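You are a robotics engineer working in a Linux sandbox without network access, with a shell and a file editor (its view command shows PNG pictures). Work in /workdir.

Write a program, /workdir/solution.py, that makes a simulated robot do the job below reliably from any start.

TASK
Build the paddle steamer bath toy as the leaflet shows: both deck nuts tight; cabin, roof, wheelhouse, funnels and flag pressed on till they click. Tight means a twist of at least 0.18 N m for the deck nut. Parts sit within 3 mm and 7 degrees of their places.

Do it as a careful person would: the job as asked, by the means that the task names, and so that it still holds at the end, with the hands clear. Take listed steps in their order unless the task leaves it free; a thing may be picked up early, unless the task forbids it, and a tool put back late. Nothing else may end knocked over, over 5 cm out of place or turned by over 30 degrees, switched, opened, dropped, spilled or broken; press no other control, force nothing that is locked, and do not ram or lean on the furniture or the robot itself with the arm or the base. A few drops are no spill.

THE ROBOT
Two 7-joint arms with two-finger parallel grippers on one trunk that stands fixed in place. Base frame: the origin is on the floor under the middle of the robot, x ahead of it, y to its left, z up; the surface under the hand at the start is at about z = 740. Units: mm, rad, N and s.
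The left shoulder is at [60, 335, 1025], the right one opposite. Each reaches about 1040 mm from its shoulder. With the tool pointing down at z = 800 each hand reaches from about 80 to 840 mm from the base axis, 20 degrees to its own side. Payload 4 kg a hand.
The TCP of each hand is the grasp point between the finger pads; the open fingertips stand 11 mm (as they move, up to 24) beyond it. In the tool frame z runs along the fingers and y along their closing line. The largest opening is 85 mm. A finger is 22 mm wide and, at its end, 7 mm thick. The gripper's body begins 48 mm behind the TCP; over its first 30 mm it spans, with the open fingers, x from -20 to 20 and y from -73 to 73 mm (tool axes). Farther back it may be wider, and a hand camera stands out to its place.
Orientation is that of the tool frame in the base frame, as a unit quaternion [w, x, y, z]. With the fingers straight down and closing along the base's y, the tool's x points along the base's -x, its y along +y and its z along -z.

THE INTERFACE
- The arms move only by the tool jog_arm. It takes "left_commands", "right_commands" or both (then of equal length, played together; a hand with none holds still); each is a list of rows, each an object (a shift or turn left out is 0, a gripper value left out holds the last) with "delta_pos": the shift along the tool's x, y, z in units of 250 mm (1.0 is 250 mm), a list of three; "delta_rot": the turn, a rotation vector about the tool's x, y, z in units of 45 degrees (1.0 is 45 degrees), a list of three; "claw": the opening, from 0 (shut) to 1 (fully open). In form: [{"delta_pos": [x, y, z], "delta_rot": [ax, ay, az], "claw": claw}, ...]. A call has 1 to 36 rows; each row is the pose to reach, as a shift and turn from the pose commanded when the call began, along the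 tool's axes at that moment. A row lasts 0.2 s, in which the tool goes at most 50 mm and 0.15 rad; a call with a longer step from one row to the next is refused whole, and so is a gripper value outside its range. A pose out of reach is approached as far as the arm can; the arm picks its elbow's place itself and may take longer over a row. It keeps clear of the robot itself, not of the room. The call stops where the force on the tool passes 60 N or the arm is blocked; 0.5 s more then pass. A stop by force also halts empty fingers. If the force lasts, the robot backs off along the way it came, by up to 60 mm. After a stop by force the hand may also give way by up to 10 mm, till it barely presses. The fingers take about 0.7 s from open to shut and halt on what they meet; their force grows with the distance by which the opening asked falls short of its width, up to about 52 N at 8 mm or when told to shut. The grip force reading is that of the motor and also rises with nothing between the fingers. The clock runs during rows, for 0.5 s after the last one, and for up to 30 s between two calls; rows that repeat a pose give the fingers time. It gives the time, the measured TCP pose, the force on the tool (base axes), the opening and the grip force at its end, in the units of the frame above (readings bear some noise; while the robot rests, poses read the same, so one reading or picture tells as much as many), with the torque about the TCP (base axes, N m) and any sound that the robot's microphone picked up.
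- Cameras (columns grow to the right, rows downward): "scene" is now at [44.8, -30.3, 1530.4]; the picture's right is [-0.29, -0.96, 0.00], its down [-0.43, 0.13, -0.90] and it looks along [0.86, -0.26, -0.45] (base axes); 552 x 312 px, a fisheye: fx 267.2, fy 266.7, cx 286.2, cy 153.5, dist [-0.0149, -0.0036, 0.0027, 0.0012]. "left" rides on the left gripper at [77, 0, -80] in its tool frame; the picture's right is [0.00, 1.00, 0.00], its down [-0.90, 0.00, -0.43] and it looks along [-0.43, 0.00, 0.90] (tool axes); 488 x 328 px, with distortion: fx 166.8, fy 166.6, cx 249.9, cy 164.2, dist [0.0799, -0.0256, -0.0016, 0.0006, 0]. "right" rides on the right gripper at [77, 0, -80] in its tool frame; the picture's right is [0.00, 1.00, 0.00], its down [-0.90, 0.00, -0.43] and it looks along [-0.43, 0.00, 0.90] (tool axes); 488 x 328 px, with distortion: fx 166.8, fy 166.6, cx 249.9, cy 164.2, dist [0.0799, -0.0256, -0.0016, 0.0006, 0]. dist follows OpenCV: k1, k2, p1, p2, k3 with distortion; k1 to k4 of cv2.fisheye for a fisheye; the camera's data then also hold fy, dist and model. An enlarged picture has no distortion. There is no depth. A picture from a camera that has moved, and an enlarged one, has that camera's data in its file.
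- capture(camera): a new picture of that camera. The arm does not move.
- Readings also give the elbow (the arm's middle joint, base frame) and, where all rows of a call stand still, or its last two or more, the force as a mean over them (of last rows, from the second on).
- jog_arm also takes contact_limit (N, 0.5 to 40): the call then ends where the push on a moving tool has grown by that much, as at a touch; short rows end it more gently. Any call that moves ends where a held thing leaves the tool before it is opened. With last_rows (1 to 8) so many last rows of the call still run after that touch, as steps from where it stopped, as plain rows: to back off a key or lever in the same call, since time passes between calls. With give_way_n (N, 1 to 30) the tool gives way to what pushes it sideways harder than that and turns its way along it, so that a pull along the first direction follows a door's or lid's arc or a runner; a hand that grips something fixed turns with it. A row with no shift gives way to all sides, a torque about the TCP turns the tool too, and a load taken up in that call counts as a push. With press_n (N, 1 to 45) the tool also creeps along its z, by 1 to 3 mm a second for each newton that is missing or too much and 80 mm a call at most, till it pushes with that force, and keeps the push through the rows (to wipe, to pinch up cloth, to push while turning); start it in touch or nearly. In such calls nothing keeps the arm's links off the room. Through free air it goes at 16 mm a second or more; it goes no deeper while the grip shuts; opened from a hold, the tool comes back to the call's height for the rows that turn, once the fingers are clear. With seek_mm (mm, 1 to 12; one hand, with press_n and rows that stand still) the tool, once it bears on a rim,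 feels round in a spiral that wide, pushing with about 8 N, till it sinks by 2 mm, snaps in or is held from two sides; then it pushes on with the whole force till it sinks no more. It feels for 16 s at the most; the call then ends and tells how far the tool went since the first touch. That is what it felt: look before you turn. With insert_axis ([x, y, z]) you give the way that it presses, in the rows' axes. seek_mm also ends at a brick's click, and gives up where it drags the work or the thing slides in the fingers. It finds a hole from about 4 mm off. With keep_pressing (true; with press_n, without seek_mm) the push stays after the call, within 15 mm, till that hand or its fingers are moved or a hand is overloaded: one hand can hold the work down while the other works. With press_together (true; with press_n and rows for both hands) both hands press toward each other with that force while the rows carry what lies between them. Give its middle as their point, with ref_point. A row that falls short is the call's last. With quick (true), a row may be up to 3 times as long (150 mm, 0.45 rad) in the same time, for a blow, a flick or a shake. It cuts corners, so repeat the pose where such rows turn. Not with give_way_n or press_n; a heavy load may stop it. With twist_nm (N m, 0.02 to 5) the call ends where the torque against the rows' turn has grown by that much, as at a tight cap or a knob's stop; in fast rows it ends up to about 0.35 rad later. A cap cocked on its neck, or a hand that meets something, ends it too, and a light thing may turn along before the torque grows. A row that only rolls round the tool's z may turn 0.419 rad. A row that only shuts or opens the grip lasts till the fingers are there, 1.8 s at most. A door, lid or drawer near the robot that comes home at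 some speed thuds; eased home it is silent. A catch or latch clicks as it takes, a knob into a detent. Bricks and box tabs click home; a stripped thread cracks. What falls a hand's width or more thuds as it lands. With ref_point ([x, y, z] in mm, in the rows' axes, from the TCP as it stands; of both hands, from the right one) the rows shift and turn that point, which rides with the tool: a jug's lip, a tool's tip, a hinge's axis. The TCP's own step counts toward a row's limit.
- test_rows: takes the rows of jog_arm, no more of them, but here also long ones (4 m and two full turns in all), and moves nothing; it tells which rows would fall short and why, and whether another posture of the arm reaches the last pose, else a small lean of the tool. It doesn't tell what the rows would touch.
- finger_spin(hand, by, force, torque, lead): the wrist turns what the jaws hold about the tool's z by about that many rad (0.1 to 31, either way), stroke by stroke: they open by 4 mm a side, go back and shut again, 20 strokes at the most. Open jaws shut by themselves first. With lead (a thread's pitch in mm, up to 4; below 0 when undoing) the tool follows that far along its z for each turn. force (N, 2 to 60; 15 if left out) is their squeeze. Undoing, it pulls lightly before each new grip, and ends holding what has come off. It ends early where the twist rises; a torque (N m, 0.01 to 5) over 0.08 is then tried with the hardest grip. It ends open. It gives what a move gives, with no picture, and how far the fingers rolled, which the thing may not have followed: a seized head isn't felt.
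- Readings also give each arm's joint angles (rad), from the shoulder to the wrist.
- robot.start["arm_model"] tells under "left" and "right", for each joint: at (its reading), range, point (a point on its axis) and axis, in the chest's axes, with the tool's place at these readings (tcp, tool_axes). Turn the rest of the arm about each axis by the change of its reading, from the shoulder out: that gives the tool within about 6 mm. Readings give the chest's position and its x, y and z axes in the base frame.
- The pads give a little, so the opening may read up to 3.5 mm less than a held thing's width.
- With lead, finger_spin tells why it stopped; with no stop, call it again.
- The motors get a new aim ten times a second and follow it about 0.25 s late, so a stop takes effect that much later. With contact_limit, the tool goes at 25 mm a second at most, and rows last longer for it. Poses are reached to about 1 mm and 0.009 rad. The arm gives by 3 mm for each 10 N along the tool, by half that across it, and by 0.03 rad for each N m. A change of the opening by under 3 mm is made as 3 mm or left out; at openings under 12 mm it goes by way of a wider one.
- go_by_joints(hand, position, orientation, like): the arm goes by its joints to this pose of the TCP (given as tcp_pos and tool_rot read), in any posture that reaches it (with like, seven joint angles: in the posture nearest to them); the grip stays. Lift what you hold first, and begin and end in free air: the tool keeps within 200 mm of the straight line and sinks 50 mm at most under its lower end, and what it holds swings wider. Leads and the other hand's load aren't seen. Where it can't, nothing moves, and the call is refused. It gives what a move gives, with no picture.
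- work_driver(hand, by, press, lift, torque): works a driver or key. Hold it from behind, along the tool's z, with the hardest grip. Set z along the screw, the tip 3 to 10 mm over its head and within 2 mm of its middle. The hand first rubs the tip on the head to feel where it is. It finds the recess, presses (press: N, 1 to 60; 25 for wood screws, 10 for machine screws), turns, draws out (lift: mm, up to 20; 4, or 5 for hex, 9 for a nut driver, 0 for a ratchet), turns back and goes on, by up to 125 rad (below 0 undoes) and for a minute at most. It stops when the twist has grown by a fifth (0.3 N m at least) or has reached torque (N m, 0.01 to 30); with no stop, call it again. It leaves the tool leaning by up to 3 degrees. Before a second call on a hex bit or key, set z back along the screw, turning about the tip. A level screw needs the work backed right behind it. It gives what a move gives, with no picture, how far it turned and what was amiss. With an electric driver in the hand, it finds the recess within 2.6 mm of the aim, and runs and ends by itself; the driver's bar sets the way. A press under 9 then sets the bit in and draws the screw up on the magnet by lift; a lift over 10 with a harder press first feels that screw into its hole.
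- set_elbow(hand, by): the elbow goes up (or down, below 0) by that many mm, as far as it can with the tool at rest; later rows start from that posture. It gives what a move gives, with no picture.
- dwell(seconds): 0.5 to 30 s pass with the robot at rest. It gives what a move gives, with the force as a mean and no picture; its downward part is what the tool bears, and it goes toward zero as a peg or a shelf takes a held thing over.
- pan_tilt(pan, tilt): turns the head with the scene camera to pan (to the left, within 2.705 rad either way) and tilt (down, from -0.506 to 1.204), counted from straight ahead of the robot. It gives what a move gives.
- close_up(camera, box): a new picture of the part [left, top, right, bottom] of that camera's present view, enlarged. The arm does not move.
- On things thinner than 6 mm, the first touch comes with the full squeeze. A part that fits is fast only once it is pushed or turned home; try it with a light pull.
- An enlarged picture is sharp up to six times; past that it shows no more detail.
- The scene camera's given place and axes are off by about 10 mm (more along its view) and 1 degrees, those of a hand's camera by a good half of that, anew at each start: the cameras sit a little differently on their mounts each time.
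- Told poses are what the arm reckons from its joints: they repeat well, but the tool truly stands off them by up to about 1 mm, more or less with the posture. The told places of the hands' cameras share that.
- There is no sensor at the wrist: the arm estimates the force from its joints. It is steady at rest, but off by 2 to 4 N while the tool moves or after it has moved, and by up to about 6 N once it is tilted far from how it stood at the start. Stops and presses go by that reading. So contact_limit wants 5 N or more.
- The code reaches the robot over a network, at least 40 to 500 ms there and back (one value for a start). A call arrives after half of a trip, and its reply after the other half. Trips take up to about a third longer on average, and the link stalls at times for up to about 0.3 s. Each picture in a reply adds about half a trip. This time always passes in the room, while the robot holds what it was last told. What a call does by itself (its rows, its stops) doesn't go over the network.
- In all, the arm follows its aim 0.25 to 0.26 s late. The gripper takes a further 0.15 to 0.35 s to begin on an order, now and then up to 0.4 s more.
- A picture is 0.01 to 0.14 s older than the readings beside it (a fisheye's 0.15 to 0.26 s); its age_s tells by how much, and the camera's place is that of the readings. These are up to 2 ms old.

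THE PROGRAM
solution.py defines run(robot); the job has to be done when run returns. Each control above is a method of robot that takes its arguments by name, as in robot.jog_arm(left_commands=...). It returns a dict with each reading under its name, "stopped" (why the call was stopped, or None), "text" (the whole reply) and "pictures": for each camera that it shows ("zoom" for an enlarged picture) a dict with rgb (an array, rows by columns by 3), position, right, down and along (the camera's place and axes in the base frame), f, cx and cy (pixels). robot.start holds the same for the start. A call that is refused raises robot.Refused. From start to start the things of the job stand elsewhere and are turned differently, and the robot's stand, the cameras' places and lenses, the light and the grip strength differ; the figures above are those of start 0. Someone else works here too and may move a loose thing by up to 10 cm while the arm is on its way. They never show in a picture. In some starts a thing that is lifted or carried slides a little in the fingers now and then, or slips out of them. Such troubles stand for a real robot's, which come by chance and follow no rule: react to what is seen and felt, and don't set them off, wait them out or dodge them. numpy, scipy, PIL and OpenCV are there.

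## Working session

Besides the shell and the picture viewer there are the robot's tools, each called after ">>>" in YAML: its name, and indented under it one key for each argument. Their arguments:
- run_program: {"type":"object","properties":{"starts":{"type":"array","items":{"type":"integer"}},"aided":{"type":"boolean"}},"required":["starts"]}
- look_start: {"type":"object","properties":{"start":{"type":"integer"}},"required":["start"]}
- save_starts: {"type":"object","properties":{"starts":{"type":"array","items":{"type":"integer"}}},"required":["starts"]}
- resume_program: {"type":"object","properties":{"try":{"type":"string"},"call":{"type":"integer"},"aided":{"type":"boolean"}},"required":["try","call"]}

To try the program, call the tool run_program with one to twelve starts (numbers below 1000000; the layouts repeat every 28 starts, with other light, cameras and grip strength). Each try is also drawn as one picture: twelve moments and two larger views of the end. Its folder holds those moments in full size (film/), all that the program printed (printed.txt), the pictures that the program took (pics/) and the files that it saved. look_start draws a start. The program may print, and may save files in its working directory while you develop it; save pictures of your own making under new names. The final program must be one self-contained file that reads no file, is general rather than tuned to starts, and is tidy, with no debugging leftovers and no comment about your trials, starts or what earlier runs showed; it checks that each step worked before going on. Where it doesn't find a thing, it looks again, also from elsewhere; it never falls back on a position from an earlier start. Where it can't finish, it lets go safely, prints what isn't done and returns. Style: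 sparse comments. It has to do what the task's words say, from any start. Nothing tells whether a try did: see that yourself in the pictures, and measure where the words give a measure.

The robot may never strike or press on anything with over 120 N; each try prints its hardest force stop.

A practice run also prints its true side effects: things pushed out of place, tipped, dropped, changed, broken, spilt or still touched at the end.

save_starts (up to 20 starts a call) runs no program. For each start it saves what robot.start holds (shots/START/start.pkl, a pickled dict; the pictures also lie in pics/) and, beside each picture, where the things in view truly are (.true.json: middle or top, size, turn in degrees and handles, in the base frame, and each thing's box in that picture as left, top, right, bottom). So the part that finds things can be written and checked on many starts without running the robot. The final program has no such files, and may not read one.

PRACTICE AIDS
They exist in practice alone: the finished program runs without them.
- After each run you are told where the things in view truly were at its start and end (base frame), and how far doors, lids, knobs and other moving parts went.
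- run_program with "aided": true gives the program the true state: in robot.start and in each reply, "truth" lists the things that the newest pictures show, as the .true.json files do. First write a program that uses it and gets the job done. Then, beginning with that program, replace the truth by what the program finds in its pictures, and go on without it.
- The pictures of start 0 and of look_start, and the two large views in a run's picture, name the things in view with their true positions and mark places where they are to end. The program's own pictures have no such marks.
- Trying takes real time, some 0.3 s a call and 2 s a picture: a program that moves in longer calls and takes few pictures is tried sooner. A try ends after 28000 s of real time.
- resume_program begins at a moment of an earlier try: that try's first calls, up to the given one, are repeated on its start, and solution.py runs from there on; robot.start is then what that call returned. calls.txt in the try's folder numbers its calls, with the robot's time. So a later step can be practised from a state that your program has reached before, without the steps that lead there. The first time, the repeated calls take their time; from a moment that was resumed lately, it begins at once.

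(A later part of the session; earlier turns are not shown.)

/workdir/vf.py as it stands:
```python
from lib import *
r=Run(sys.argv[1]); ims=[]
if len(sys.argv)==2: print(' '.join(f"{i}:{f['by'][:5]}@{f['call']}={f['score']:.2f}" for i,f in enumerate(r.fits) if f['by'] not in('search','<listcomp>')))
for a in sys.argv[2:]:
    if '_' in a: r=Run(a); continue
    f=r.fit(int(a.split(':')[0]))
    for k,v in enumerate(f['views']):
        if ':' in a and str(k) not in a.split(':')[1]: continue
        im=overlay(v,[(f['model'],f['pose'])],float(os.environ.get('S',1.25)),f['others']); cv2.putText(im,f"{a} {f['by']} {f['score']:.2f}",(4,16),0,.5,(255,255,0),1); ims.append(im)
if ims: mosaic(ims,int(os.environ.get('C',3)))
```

```bash
cd /workdir; cat > lg.sh <<'EOF'
#!/bin/sh
# lg.sh run from-pattern to-pattern [exclude]
f=$(ls -d /workdir/runs/*$1 | tail -1)/log.txt
awk -v a="$2" -v b="$3" '!on&&$0~a{on=1;print;next} on{print; if($0~b) exit}' $f | grep -Ev "${4:-spot|refine| host | off }" | cut -c1-${W:-420}
EOF
chmod +x lg.sh; ./lg.sh 014_start35 "RESULT paddle" "RESULT cabin " "spot|refine| host | off | boat | jog . [0-9].*[0-9] $"
```

```text
#93 RESULT paddle wheel axle 0.65 0.86 <0.3 0.5 -0.7 r 0.8 -0.0 -0.0>
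#93 plan deck left True 0.05 58 58 [691.2 387.2 821.4 0.01 -0.00 0.00 2.67] [608.0 15.83 809.2 0.00 0.00 0.00 -119.9]
#97 plan deck left True -0.39 58 58 [691.0 387.3 821.8 -0.00 -0.00 -0.00 2.62] [608.0 15.83 809.2 0.00 0.00 0.00 -119.9]
  c101 jog l contact=7 691.6 388.1 772.2 F -2 1 1 o 58.2 0 
#100 sight 0.75 0.39 [0.81 -0.26 -0.01 -0.05 0.01 0.06 0.01] <616.3 28.6 740.0 h -119.9 0.0 63.2>
#101 hold 0.54 0.73 [-0.10 -0.00 0.11 0.02 0.11 -0.17 0.08]
#103 error [0.38 0.90 -26.4] [1.43 2.14 26.5]
#104 hold 0.67 0.73 [-0.13 0.02 -0.04 0.02 -0.01 -0.02 0.10]
#106 error [-0.35 0.83 -0.16] [0.91 1.20 0.24]
#107 hold 0.61 0.73 [0.01 0.02 -0.01 0.05 0.02 0.03 0.09]
#109 error [-0.61 -0.40 -0.14] [0.82 0.46 0.23]
#110 hold 0.62 0.73 [-0.13 0.02 0.03 -0.02 0.02 -0.02 0.10]
#112 error [0.24 -0.32 0.32] [0.33 0.39 0.39]
#113 hold 0.67 0.73 [0.05 -0.01 -0.00 0.01 -0.02 0.03 0.11]
#115 error [0.04 0.24 0.16] [0.17 0.35 0.85]
  c123 jog l contact=8 608.5 14.9 810.2 F -1 1 6 o 45.1 54 
#115 LEFT deck 0.64
#116 sight 0.67 0.11 [0.08 0.36 -1.07 -0.01 0.01 -0.04 -0.08] <616.3 28.9 739.0 h -119.9 0.1 62.9>
#119 RESULT deck 0.89 0.85 <1.1 0.7 2.2 r 0.0 -0.1 0.1>
#119 plan deck nut right True 0.08 41 41 [582.0 -145.3 816.3 -0.01 -0.02 -0.00 -45.7] [565.5 -59.5 811.5 -0.00 0.00 0.00 -89.9]
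#126 plan deck nut right True -0.38 41 41 [581.8 -145.7 816.6 0.00 0.00 0.00 -45.0] [565.5 -59.5 811.5 -0.00 0.00 0.00 -89.9]
  c136 jog r contact=7 581.2 -145.4 766.1 F -0 1 -0 o 41.3 0 
#129 sight 0.65 0.50 [0.18 -0.79 2.85 0.26 0.15 0.05 0.08] <616.4 28.2 741.7 h -119.8 0.3 -46.6>
#130 hold 0.76 0.75 [0.07 0.23 0.07 -0.04 -0.38 -0.01 -0.13]
#132 error [-0.71 0.35 -24.5] [0.74 0.37 24.6]
#133 hold 0.73 0.75 [0.07 -0.04 -0.01 -0.04 -0.44 0.00 -0.11]
#135 error [0.74 -0.72 -0.05] [0.76 0.78 0.14]
#136 hold 0.75 0.75 [0.04 0.01 -0.01 -0.01 -0.25 -0.00 -0.12]
#138 error [0.02 -0.08 0.03] [0.07 0.19 0.19]
  c151 jog r contact=8 566.5 -60.3 820.5 F -0 0 1 o 26.2 55 TOUCH
#138 LEFT deck nut 6.87
  c152 fin r by=9 force=30 torque=0.08 lead=3 567.7 -60.3 819.2 F -0 2 0 o 40.0 0 fingers rolled: 9.006 | strokes: 4
  c154 fin r by=9 force=30 torque=0.08 lead=3 568.7 -61.3 817.4 F -0 1 1 o 38.7 0 fingers rolled: 9.006 | strokes: 5
  c156 fin r by=9 force=30 torque=0.08 lead=3 569.7 -62.8 816.1 F -0 2 -0 o 38.7 0 fingers rolled: 9.006 | strokes: 5
  c158 fin r by=9 force=30 torque=0.08 lead=3 569.6 -63.4 815.0 F 0 0 1 o 38.7 0 fingers rolled: 9.006 | strokes: 5
  c160 fin r by=9 force=30 torque=0.08 lead=3 570.3 -63.1 814.4 F -0 1 0 o 38.4 0 fingers rolled: 1.606 | strokes: 3 | stopped: the twist at the wrist rose to the torque asked for
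  c163 jog r press_n=25 twist_n=0.28 572.0 -62.2 814.4 F -0 -0 0 o 26.9 55 stopped in row 8 (right hand): the torque grew by the amount asked; the commanded pose is now the measured one
#138 torque [0.05 0.03 0.07] <572.0 -62.2 814.4 h -39.5 178.7 -179.8>
#139 sight 0.12 0.87 [1.89 -1.10 -0.54 0.01 0.00 1.23 0.01] <618.3 27.3 741.7 h -118.6 0.3 -54.7>
#142 RESULT deck nut 0.78 0.76 <-1.3 1.0 0.5 r -0.9 -0.3 0.0>
#142 plan deck nut right True 2.10 36.0 41 [573.8 -229.5 819.9 0.08 -0.18 0.00 31.9] [650.0 88.3 814.1 0.09 -0.15 0.00 31.4]
#148 plan deck nut right True 1.31 36.0 41 [574.9 -229.5 820.9 0.08 -0.15 0.00 27.6] [650.0 88.3 814.1 0.09 -0.15 0.00 31.4]
  c174 jog r contact=7 574.6 -229.5 770.6 F 1 1 0 o 36.8 0 
#151 sight 0.07 0.49 [1.11 3.03 0.28 0.01 -0.00 0.14 0.02] <619.2 30.2 742.1 h -118.5 0.3 -53.2>
#152 hold 0.86 0.75 [0.00 0.22 0.13 0.12 -0.25 0.03 -0.14]
#154 error [1.33 3.23 -25.7] [1.39 3.23 25.8]
#155 hold 0.85 0.75 [-0.02 0.02 0.05 0.08 -0.07 0.01 -0.13]
#157 error [-0.11 0.28 0.11] [0.11 0.29 0.11]
#158 hold 0.85 0.75 [-0.04 0.00 0.04 0.05 -0.02 0.01 -0.13]
#160 error [-0.04 0.25 -0.17] [0.04 0.25 0.18]
#161 hold 0.84 0.74 [-0.03 -0.01 0.04 0.04 -0.01 0.00 -0.13]
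#163 error [0.03 0.27 0.20] [0.04 0.28 0.22]
#164 hold 0.85 0.74 [-0.02 0.00 0.02 0.02 -0.02 0.00 -0.12]
#166 error [0.12 -0.40 -0.26] [0.13 0.41 0.29]
  c196 jog r contact=8 650.5 91.9 814.1 F -0 0 4 o 26.2 55 
#166 LEFT deck nut 0.16
  c197 fin r by=9 force=30 torque=0.08 lead=3 656.9 82.5 826.3 F -1 0 2 o 39.0 0 fingers rolled: 9.006 | strokes: 4
  c199 fin r by=9 force=30 torque=0.08 lead=3 656.4 82.9 828.1 F -0 1 2 o 0.0 45 fingers rolled: 0.0 | strokes: 0 | stopped: the grip shut on nothing
  c201 jog r 656.5 82.9 828.2 F -0 1 1 o 0.0 45 stopped in row 2 (right hand): the held thing left the tool; the commanded pose is now the measured one
  c202 jog r press_n=25 twist_n=0.28 664.5 84.6 827.4 F 3 -2 24 o 0.0 45 right hand out of reach, approached as far as the arm can: row 19 (row 19: joint 7 at its end (1 is at the shoulder); short by 0.0 mm and 0.017 rad)
#166 torque [-0.15 0.02 0.18] <664.5 84.6 827.4 h -167.8 168.0 28.7>
  c205 jog r 664.6 84.5 827.1 F 0 -1 -1 o 40.6 0 right hand out of reach, approached as far as the arm can: row 1 (row 1: joint 7 at its end (1 is at the shoulder); short by 15.0 mm and 0.017 rad)
#167 sight 0.06 0.65 [-0.74 -1.81 0.47 -0.01 0.00 0.12 0.01] <618.7 28.3 742.6 h -118.4 0.3 -51.6>
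#170 RESULT deck nut 0.31 0.95 <-4.3 17.9 10.0 h 4.5 22.4 -46.0>
#170 plan cabin right True 4.77 61.0 66 [787.3 -235.4 822.7 0.53 -0.01 0.00 88.7] [622.6 34.9 817.0 0.46 -0.25 0.00 61.6]
   test right hand would fall short: row 1, 2, 3, 4, 5, 6, 7, 8, 9, 10, 11, 12, 13, 14, 15, 16, 17, 18, 19, 20, 21, 22, 23, 24, 25, 26, 27, 28, 29 (row 1: joint 7 at its end (1 is at the shoulder); short by 12.0 mm and 0.0 rad; another posture of the arm reaches the last pose)
  c210 jog r 664.0 85.4 832.9 F 1 -0 0 o 85.1 0 right hand out of reach, approached as far as the arm can: row 1 (row 1: joint 7 at its end (1 is at the shoulder); short by 15.0 mm and 0.0 rad)
  c211 go_ r 490.9 -210.0 1020.3 F 1 2 1 o 85.1 0 
#177 plan cabin right False 10.53 71.7 71.7 [783.4 -257.5 825.9 0.00 -0.35 0.00 90.1] [750.2 -96.2 771.0 -0.25 -0.25 -0.00 45.0]
#183 plan cabin right False 10.12 71.7 71.7 [783.7 -257.8 825.4 0.00 -0.35 0.00 90.1] [750.2 -96.2 771.0 -0.25 -0.25 -0.00 45.0]
  c218 jog r contact=7 782.8 -257.9 774.7 F -0 -0 1 o 72.0 0 
#187 hold 0.62 0.84 [-1.16 1.57 0.82 -0.34 -0.93 0.27 -0.12]
  c226 jog r contact=6 748.7 -95.1 778.1 F -0 2 6 o 54.7 55 
#196 plan cabin right True 0.64 66 61.0 [751.9 -101.5 820.4 0.12 -0.12 0.00 45.5] [610.5 12.60 818.7 0.16 -0.08 0.00 61.6]
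#202 plan cabin right True 0.24 66 61.0 [751.7 -101.1 820.4 0.12 -0.12 0.00 45.5] [610.5 12.60 818.7 0.16 -0.08 0.00 61.6]
  c235 jog r contact=7 751.5 -100.6 770.2 F 0 0 0 o 66.6 0 
#205 sight 0.06 0.45 [-2.42 -0.09 0.10 -0.02 0.02 -0.42 -0.00] <616.2 28.2 742.6 h -118.8 0.3 -45.3>
#206 hold 0.88 0.88 [-0.04 0.15 0.28 -0.03 -0.28 0.08 -0.05]
#208 error [-3.49 -0.20 -26.5] [3.89 0.65 27.0]
#209 hold 0.86 0.88 [-0.03 -0.06 0.15 0.02 -0.09 0.08 -0.03]
#211 error [-0.42 -0.48 0.69] [0.65 0.63 0.91]
#212 hold 0.84 0.88 [-0.03 -0.02 0.04 0.01 -0.06 0.03 -0.01]
#214 error [-0.34 -0.62 -0.33] [0.49 0.81 0.74]
#215 hold 0.83 0.88 [0.02 0.03 0.01 0.03 -0.02 0.02 -0.00]
#217 error [0.58 0.49 0.39] [0.65 0.55 0.49]
#218 hold 0.84 0.88 [-0.05 -0.03 0.02 0.08 -0.01 -0.02 -0.00]
#220 error [-0.10 -0.35 -0.66] [0.73 0.80 1.09]
  c257 jog r contact=8 608.2 13.0 828.8 F -1 -1 1 o 51.8 54 TOUCH
#220 LEFT cabin 10.46
#221 sight 0.23 0.83 [0.97 -0.11 -0.53 -0.03 -0.04 0.06 -0.02] <617.1 27.0 742.6 h -119.2 0.2 -36.9>
#224 RESULT cabin 0.44 1.00 <-0.2 -1.0 8.5 r 1.0 -0.8 -2.1>
```

```bash
cd /workdir && python3 vf.py 014_start35 116 129 136 139 151 205 && ./lg.sh 014_start35 "LEFT cabin " "RESULT cabin "
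```

```text
#220 LEFT cabin 10.46
  c258 jog r 607.5 12.5 828.3 F -0 0 3 o 51.8 54 
  c259 jog r 607.6 12.5 828.2 F -1 -0 6 o 51.8 54 
  c260 jog r 608.4 12.7 828.5 F -0 0 9 o 51.8 54 
  c261 jog r 608.5 12.7 828.4 F -2 -1 12 o 51.8 54 
  c262 jog r 608.5 12.8 828.3 F -2 -0 15 o 51.8 55 
  c263 jog r 608.7 12.9 828.3 F -4 -1 17 o 51.8 55 
  c264 jog r 608.8 13.0 828.2 F -5 -2 18 o 51.8 54 
  c265 jog r 609.0 13.1 828.1 F -4 -2 22 o 51.8 55 
  c266 jog r 609.2 13.3 828.0 F -6 -3 26 o 51.8 55 
  c267 jog r 609.3 13.4 827.9 F -7 -4 26 o 51.8 55 
  c268 jog r 609.5 13.5 827.8 F -8 -4 28 o 51.8 55 
  c269 jog r 609.8 13.9 827.6 F -8 -4 31 o 51.8 55 
  c271 jog r 610.9 13.9 827.2 F -0 1 2 o 60.8 0 
  c272 jog r 608.2 12.8 853.9 F 0 0 0 o 60.8 0 
  c273 jog r 608.2 12.8 853.9 F 0 0 0 o 84.8 0 
#221 sight 0.23 0.83 [0.97 -0.11 -0.53 -0.03 -0.04 0.06 -0.02] <617.1 27.0 742.6 h -119.2 0.2 -36.9>
#222 boat 0.30 0.34 [-0.03 -0.31 0.08 -0.01 -0.00 -0.05 -0.07]
#224 RESULT cabin 0.44 1.00 <-0.2 -1.0 8.5 r 1.0 -0.8 -2.1>
```

View /workdir/pics/m.png

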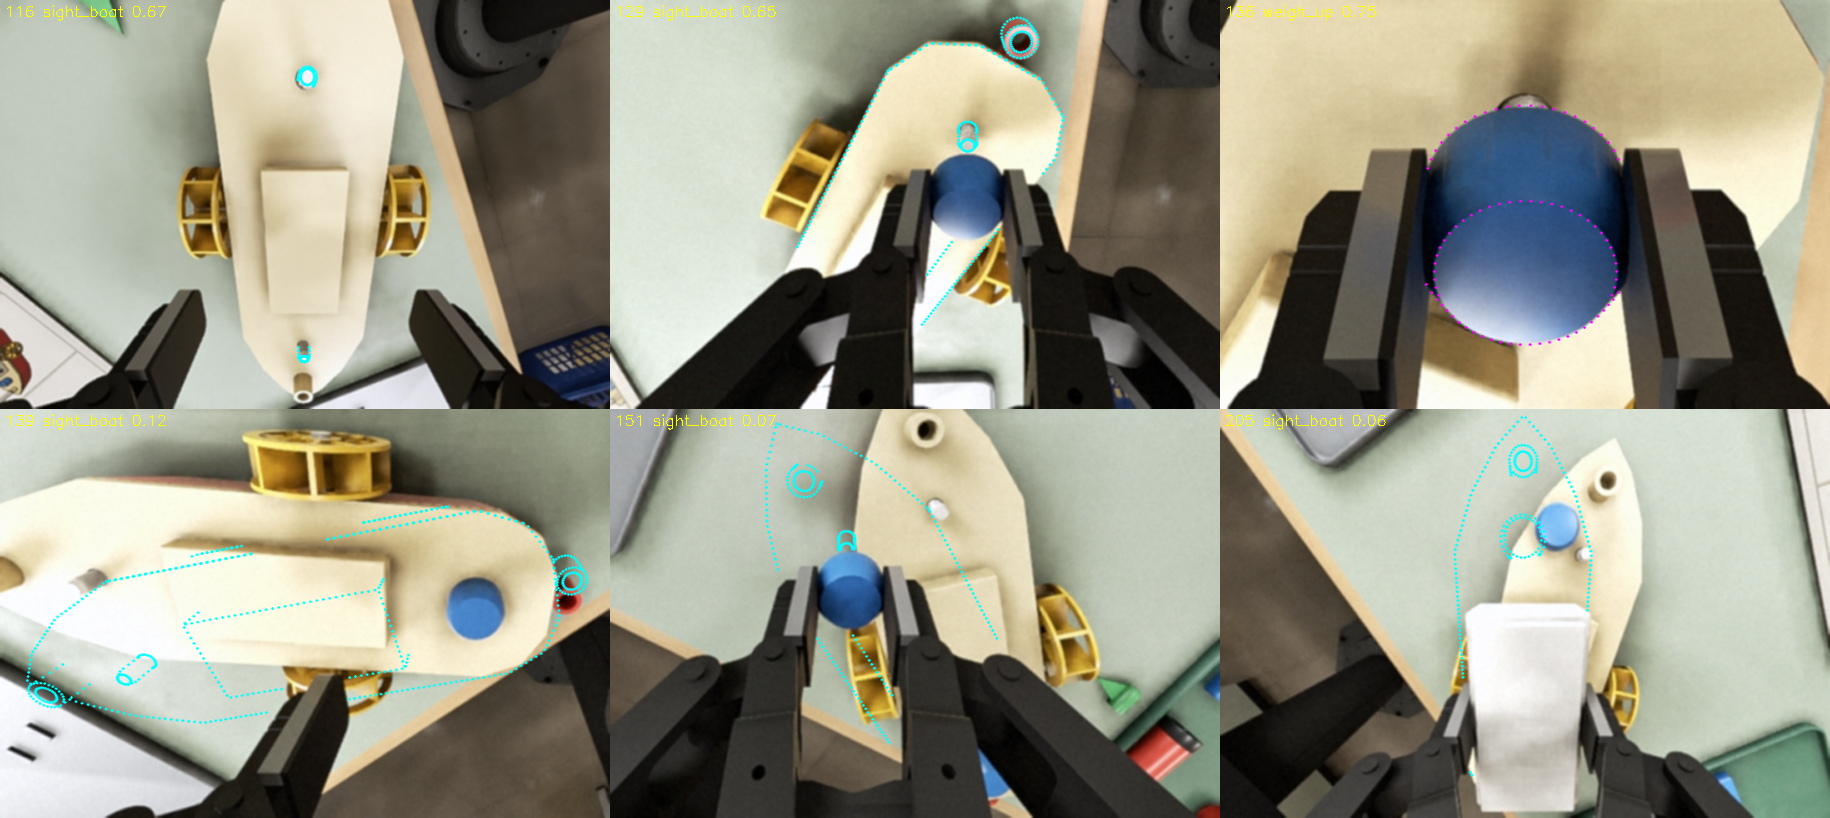

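```bash
cd /workdir && sed -n '150,165p' runs/014_start35/calls.txt | tr '\n' ';'; for r in 35 36; do grep -E "refine|RESULT|LEFT" runs/014_start$r/log.txt | awk '{printf "%s %s %s %s; ", $1,substr($2,1,3),$3,$4}' | sed 's/paddle wheel/axle/g'; echo; done; ./lg.sh 014_start38 "refine hull" "zzzz" "host|jog" | tail -12; grep -i -E "sound|click|thud|crack" runs/014_start3?/log.txt | cut -c1-250 | head
```

```text
150 294.4 s close_up;151 296.5 s jog_arm;152 342.9 s finger_spin;153 343.2 s close_up;154 391.1 s finger_spin;155 391.3 s close_up;156 441.8 s finger_spin;157 442.0 s close_up;158 498.1 s finger_spin;159 498.3 s close_up;160 516.3 s finger_spin;161 516.5 s close_up;162 518.4 s jog_arm;163 521.0 s jog_arm;164 521.2 s close_up;165 522.8 s jog_arm;#41 ref hull 0.86; #43 ref hull 0.86; #54 ref hull 0.83; #58 ref ballast block; #60 ref ballast block; #71 LEF ballast block; #75 RES ballast block; #80 ref axle; #82 ref axle; #89 LEF axle; #93 RES axle; #97 ref deck 0.81; #99 ref deck 0.77; #115 LEF deck 0.64; #119 RES deck 0.89; #126 ref deck nut; #128 ref deck nut; #138 LEF deck nut; #142 RES deck nut; #148 ref deck nut; #150 ref deck nut; #166 LEF deck nut; #170 RES deck nut; #177 ref cabin 0.95; #183 ref cabin 0.89; #185 ref cabin 0.80; #196 ref cabin 0.89; #202 ref cabin 0.87; #204 ref cabin 0.85; #220 LEF cabin 10.46; #224 RES cabin 0.44; #232 ref cabin roof; #234 ref cabin roof; #250 LEF cabin roof; #255 RES cabin roof; #260 ref wheelhouse 0.99; #262 ref wheelhouse 0.93; #279 LEF wheelhouse 8.07; #283 RES wheelhouse 0.26; #290 ref funnel 0.82; #292 ref funnel 0.80; #300 LEF funnel 14.15; #304 RES funnel 0.24; 
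#42 ref hull 0.79; #44 ref hull 0.84; #54 ref hull 0.80; #58 ref ballast block; #60 ref ballast block; #68 LEF ballast block; #72 RES ballast block; #77 ref axle; #79 ref axle; #87 LEF axle; #91 RES axle; #95 ref deck 0.86; #97 ref deck 0.80; #104 LEF deck 1.54; #108 RES deck 0.89; #113 ref deck nut; #115 ref deck nut; #131 LEF deck nut; #136 RES deck nut; #141 ref deck nut; #143 ref deck nut; #159 LEF deck nut; #163 RES deck nut; #168 ref cabin 0.78; #170 ref cabin 0.74; #177 ref cabin 0.82; #182 ref cabin 0.81; #184 ref cabin 0.74; #191 LEF cabin 10.71; #196 RES cabin 0.25; #204 ref cabin roof; #212 ref cabin roof; #214 ref cabin roof; #230 LEF cabin roof; #234 RES cabin roof; #239 ref wheelhouse 0.99; #241 ref wheelhouse 0.86; #251 LEF wheelhouse -2.45; #255 RES wheelhouse 0.10; #262 ref funnel 0.76; #264 ref funnel 0.70; #281 LEF funnel -3.12; #285 RES funnel 0.04; #289 ref funnel 0.78; #291 ref funnel 0.74; #308 LEF funnel -2.96; #313 RES funnel 0.03; #320 ref mast 0.58; #322 ref mast 0.65; #332 LEF mast -2.36; #337 RES mast 0.11; #341 ref lookout basket; #343 ref lookout basket; #349 ref lookout basket; #354 ref lookout basket; #356 ref lookout basket; #362 ref lookout basket; #367 ref lookout basket; #369 ref lookout basket; #374 ref lookout basket; 
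#46 spot hull 0.75 0.79 <599.8 -11.9 740.7 h -105.5 0.3 -6.6>
#48 refine hull 0.75 <600.0 -11.9 740.6 h -105.4 0.0 -17.6> 0.73 <599.7 -11.8 740.9 h -105.5 0.4 -4.0>
#48 plan ballast block left True 2.58 50 41.0 [572.4 209.2 827.4 -0.02 0.04 0.00 -90.6] [606.1 10.25 779.3 0.00 0.00 0.00 74.6]
#52 spot ballast block 0.63 1.00 <572.1 195.1 774.7 h 107.6 88.9 179.8>
#54 refine ballast block 0.53 <572.6 194.0 774.5 h 127.4 90.0 -0.5> 0.63 <572.0 195.1 774.8 h 110.8 91.3 -0.1>
#54 plan ballast block right False 8.50 50 50 [552.7 194.7 832.3 0.02 -1.20 0.00 -2.61] [684.0 -127.1 772.5 0.35 -0.00 0.00 -90.0]
#58 spot ballast block 0.64 0.98 <573.1 207.5 756.0 h 90.1 5.1 -21.5>
#60 refine ballast block 0.41 <573.1 207.2 756.5 h 89.1 0.0 143.4> 0.69 <574.9 208.6 752.8 h 89.7 2.5 -22.7>
!! there is no clear grasp on the ballast block
!! there is no clear grasp on the ballast block
!! there is no clear grasp on the ballast block
cpu 39
```

```bash
cd /workdir && S=1.25 python3 vf.py 014_start38 52 60 014_start35 234:1 99:1 292:1 014_start36 343:1 322:1 79:1 214:1
```

```text
(no output)
```

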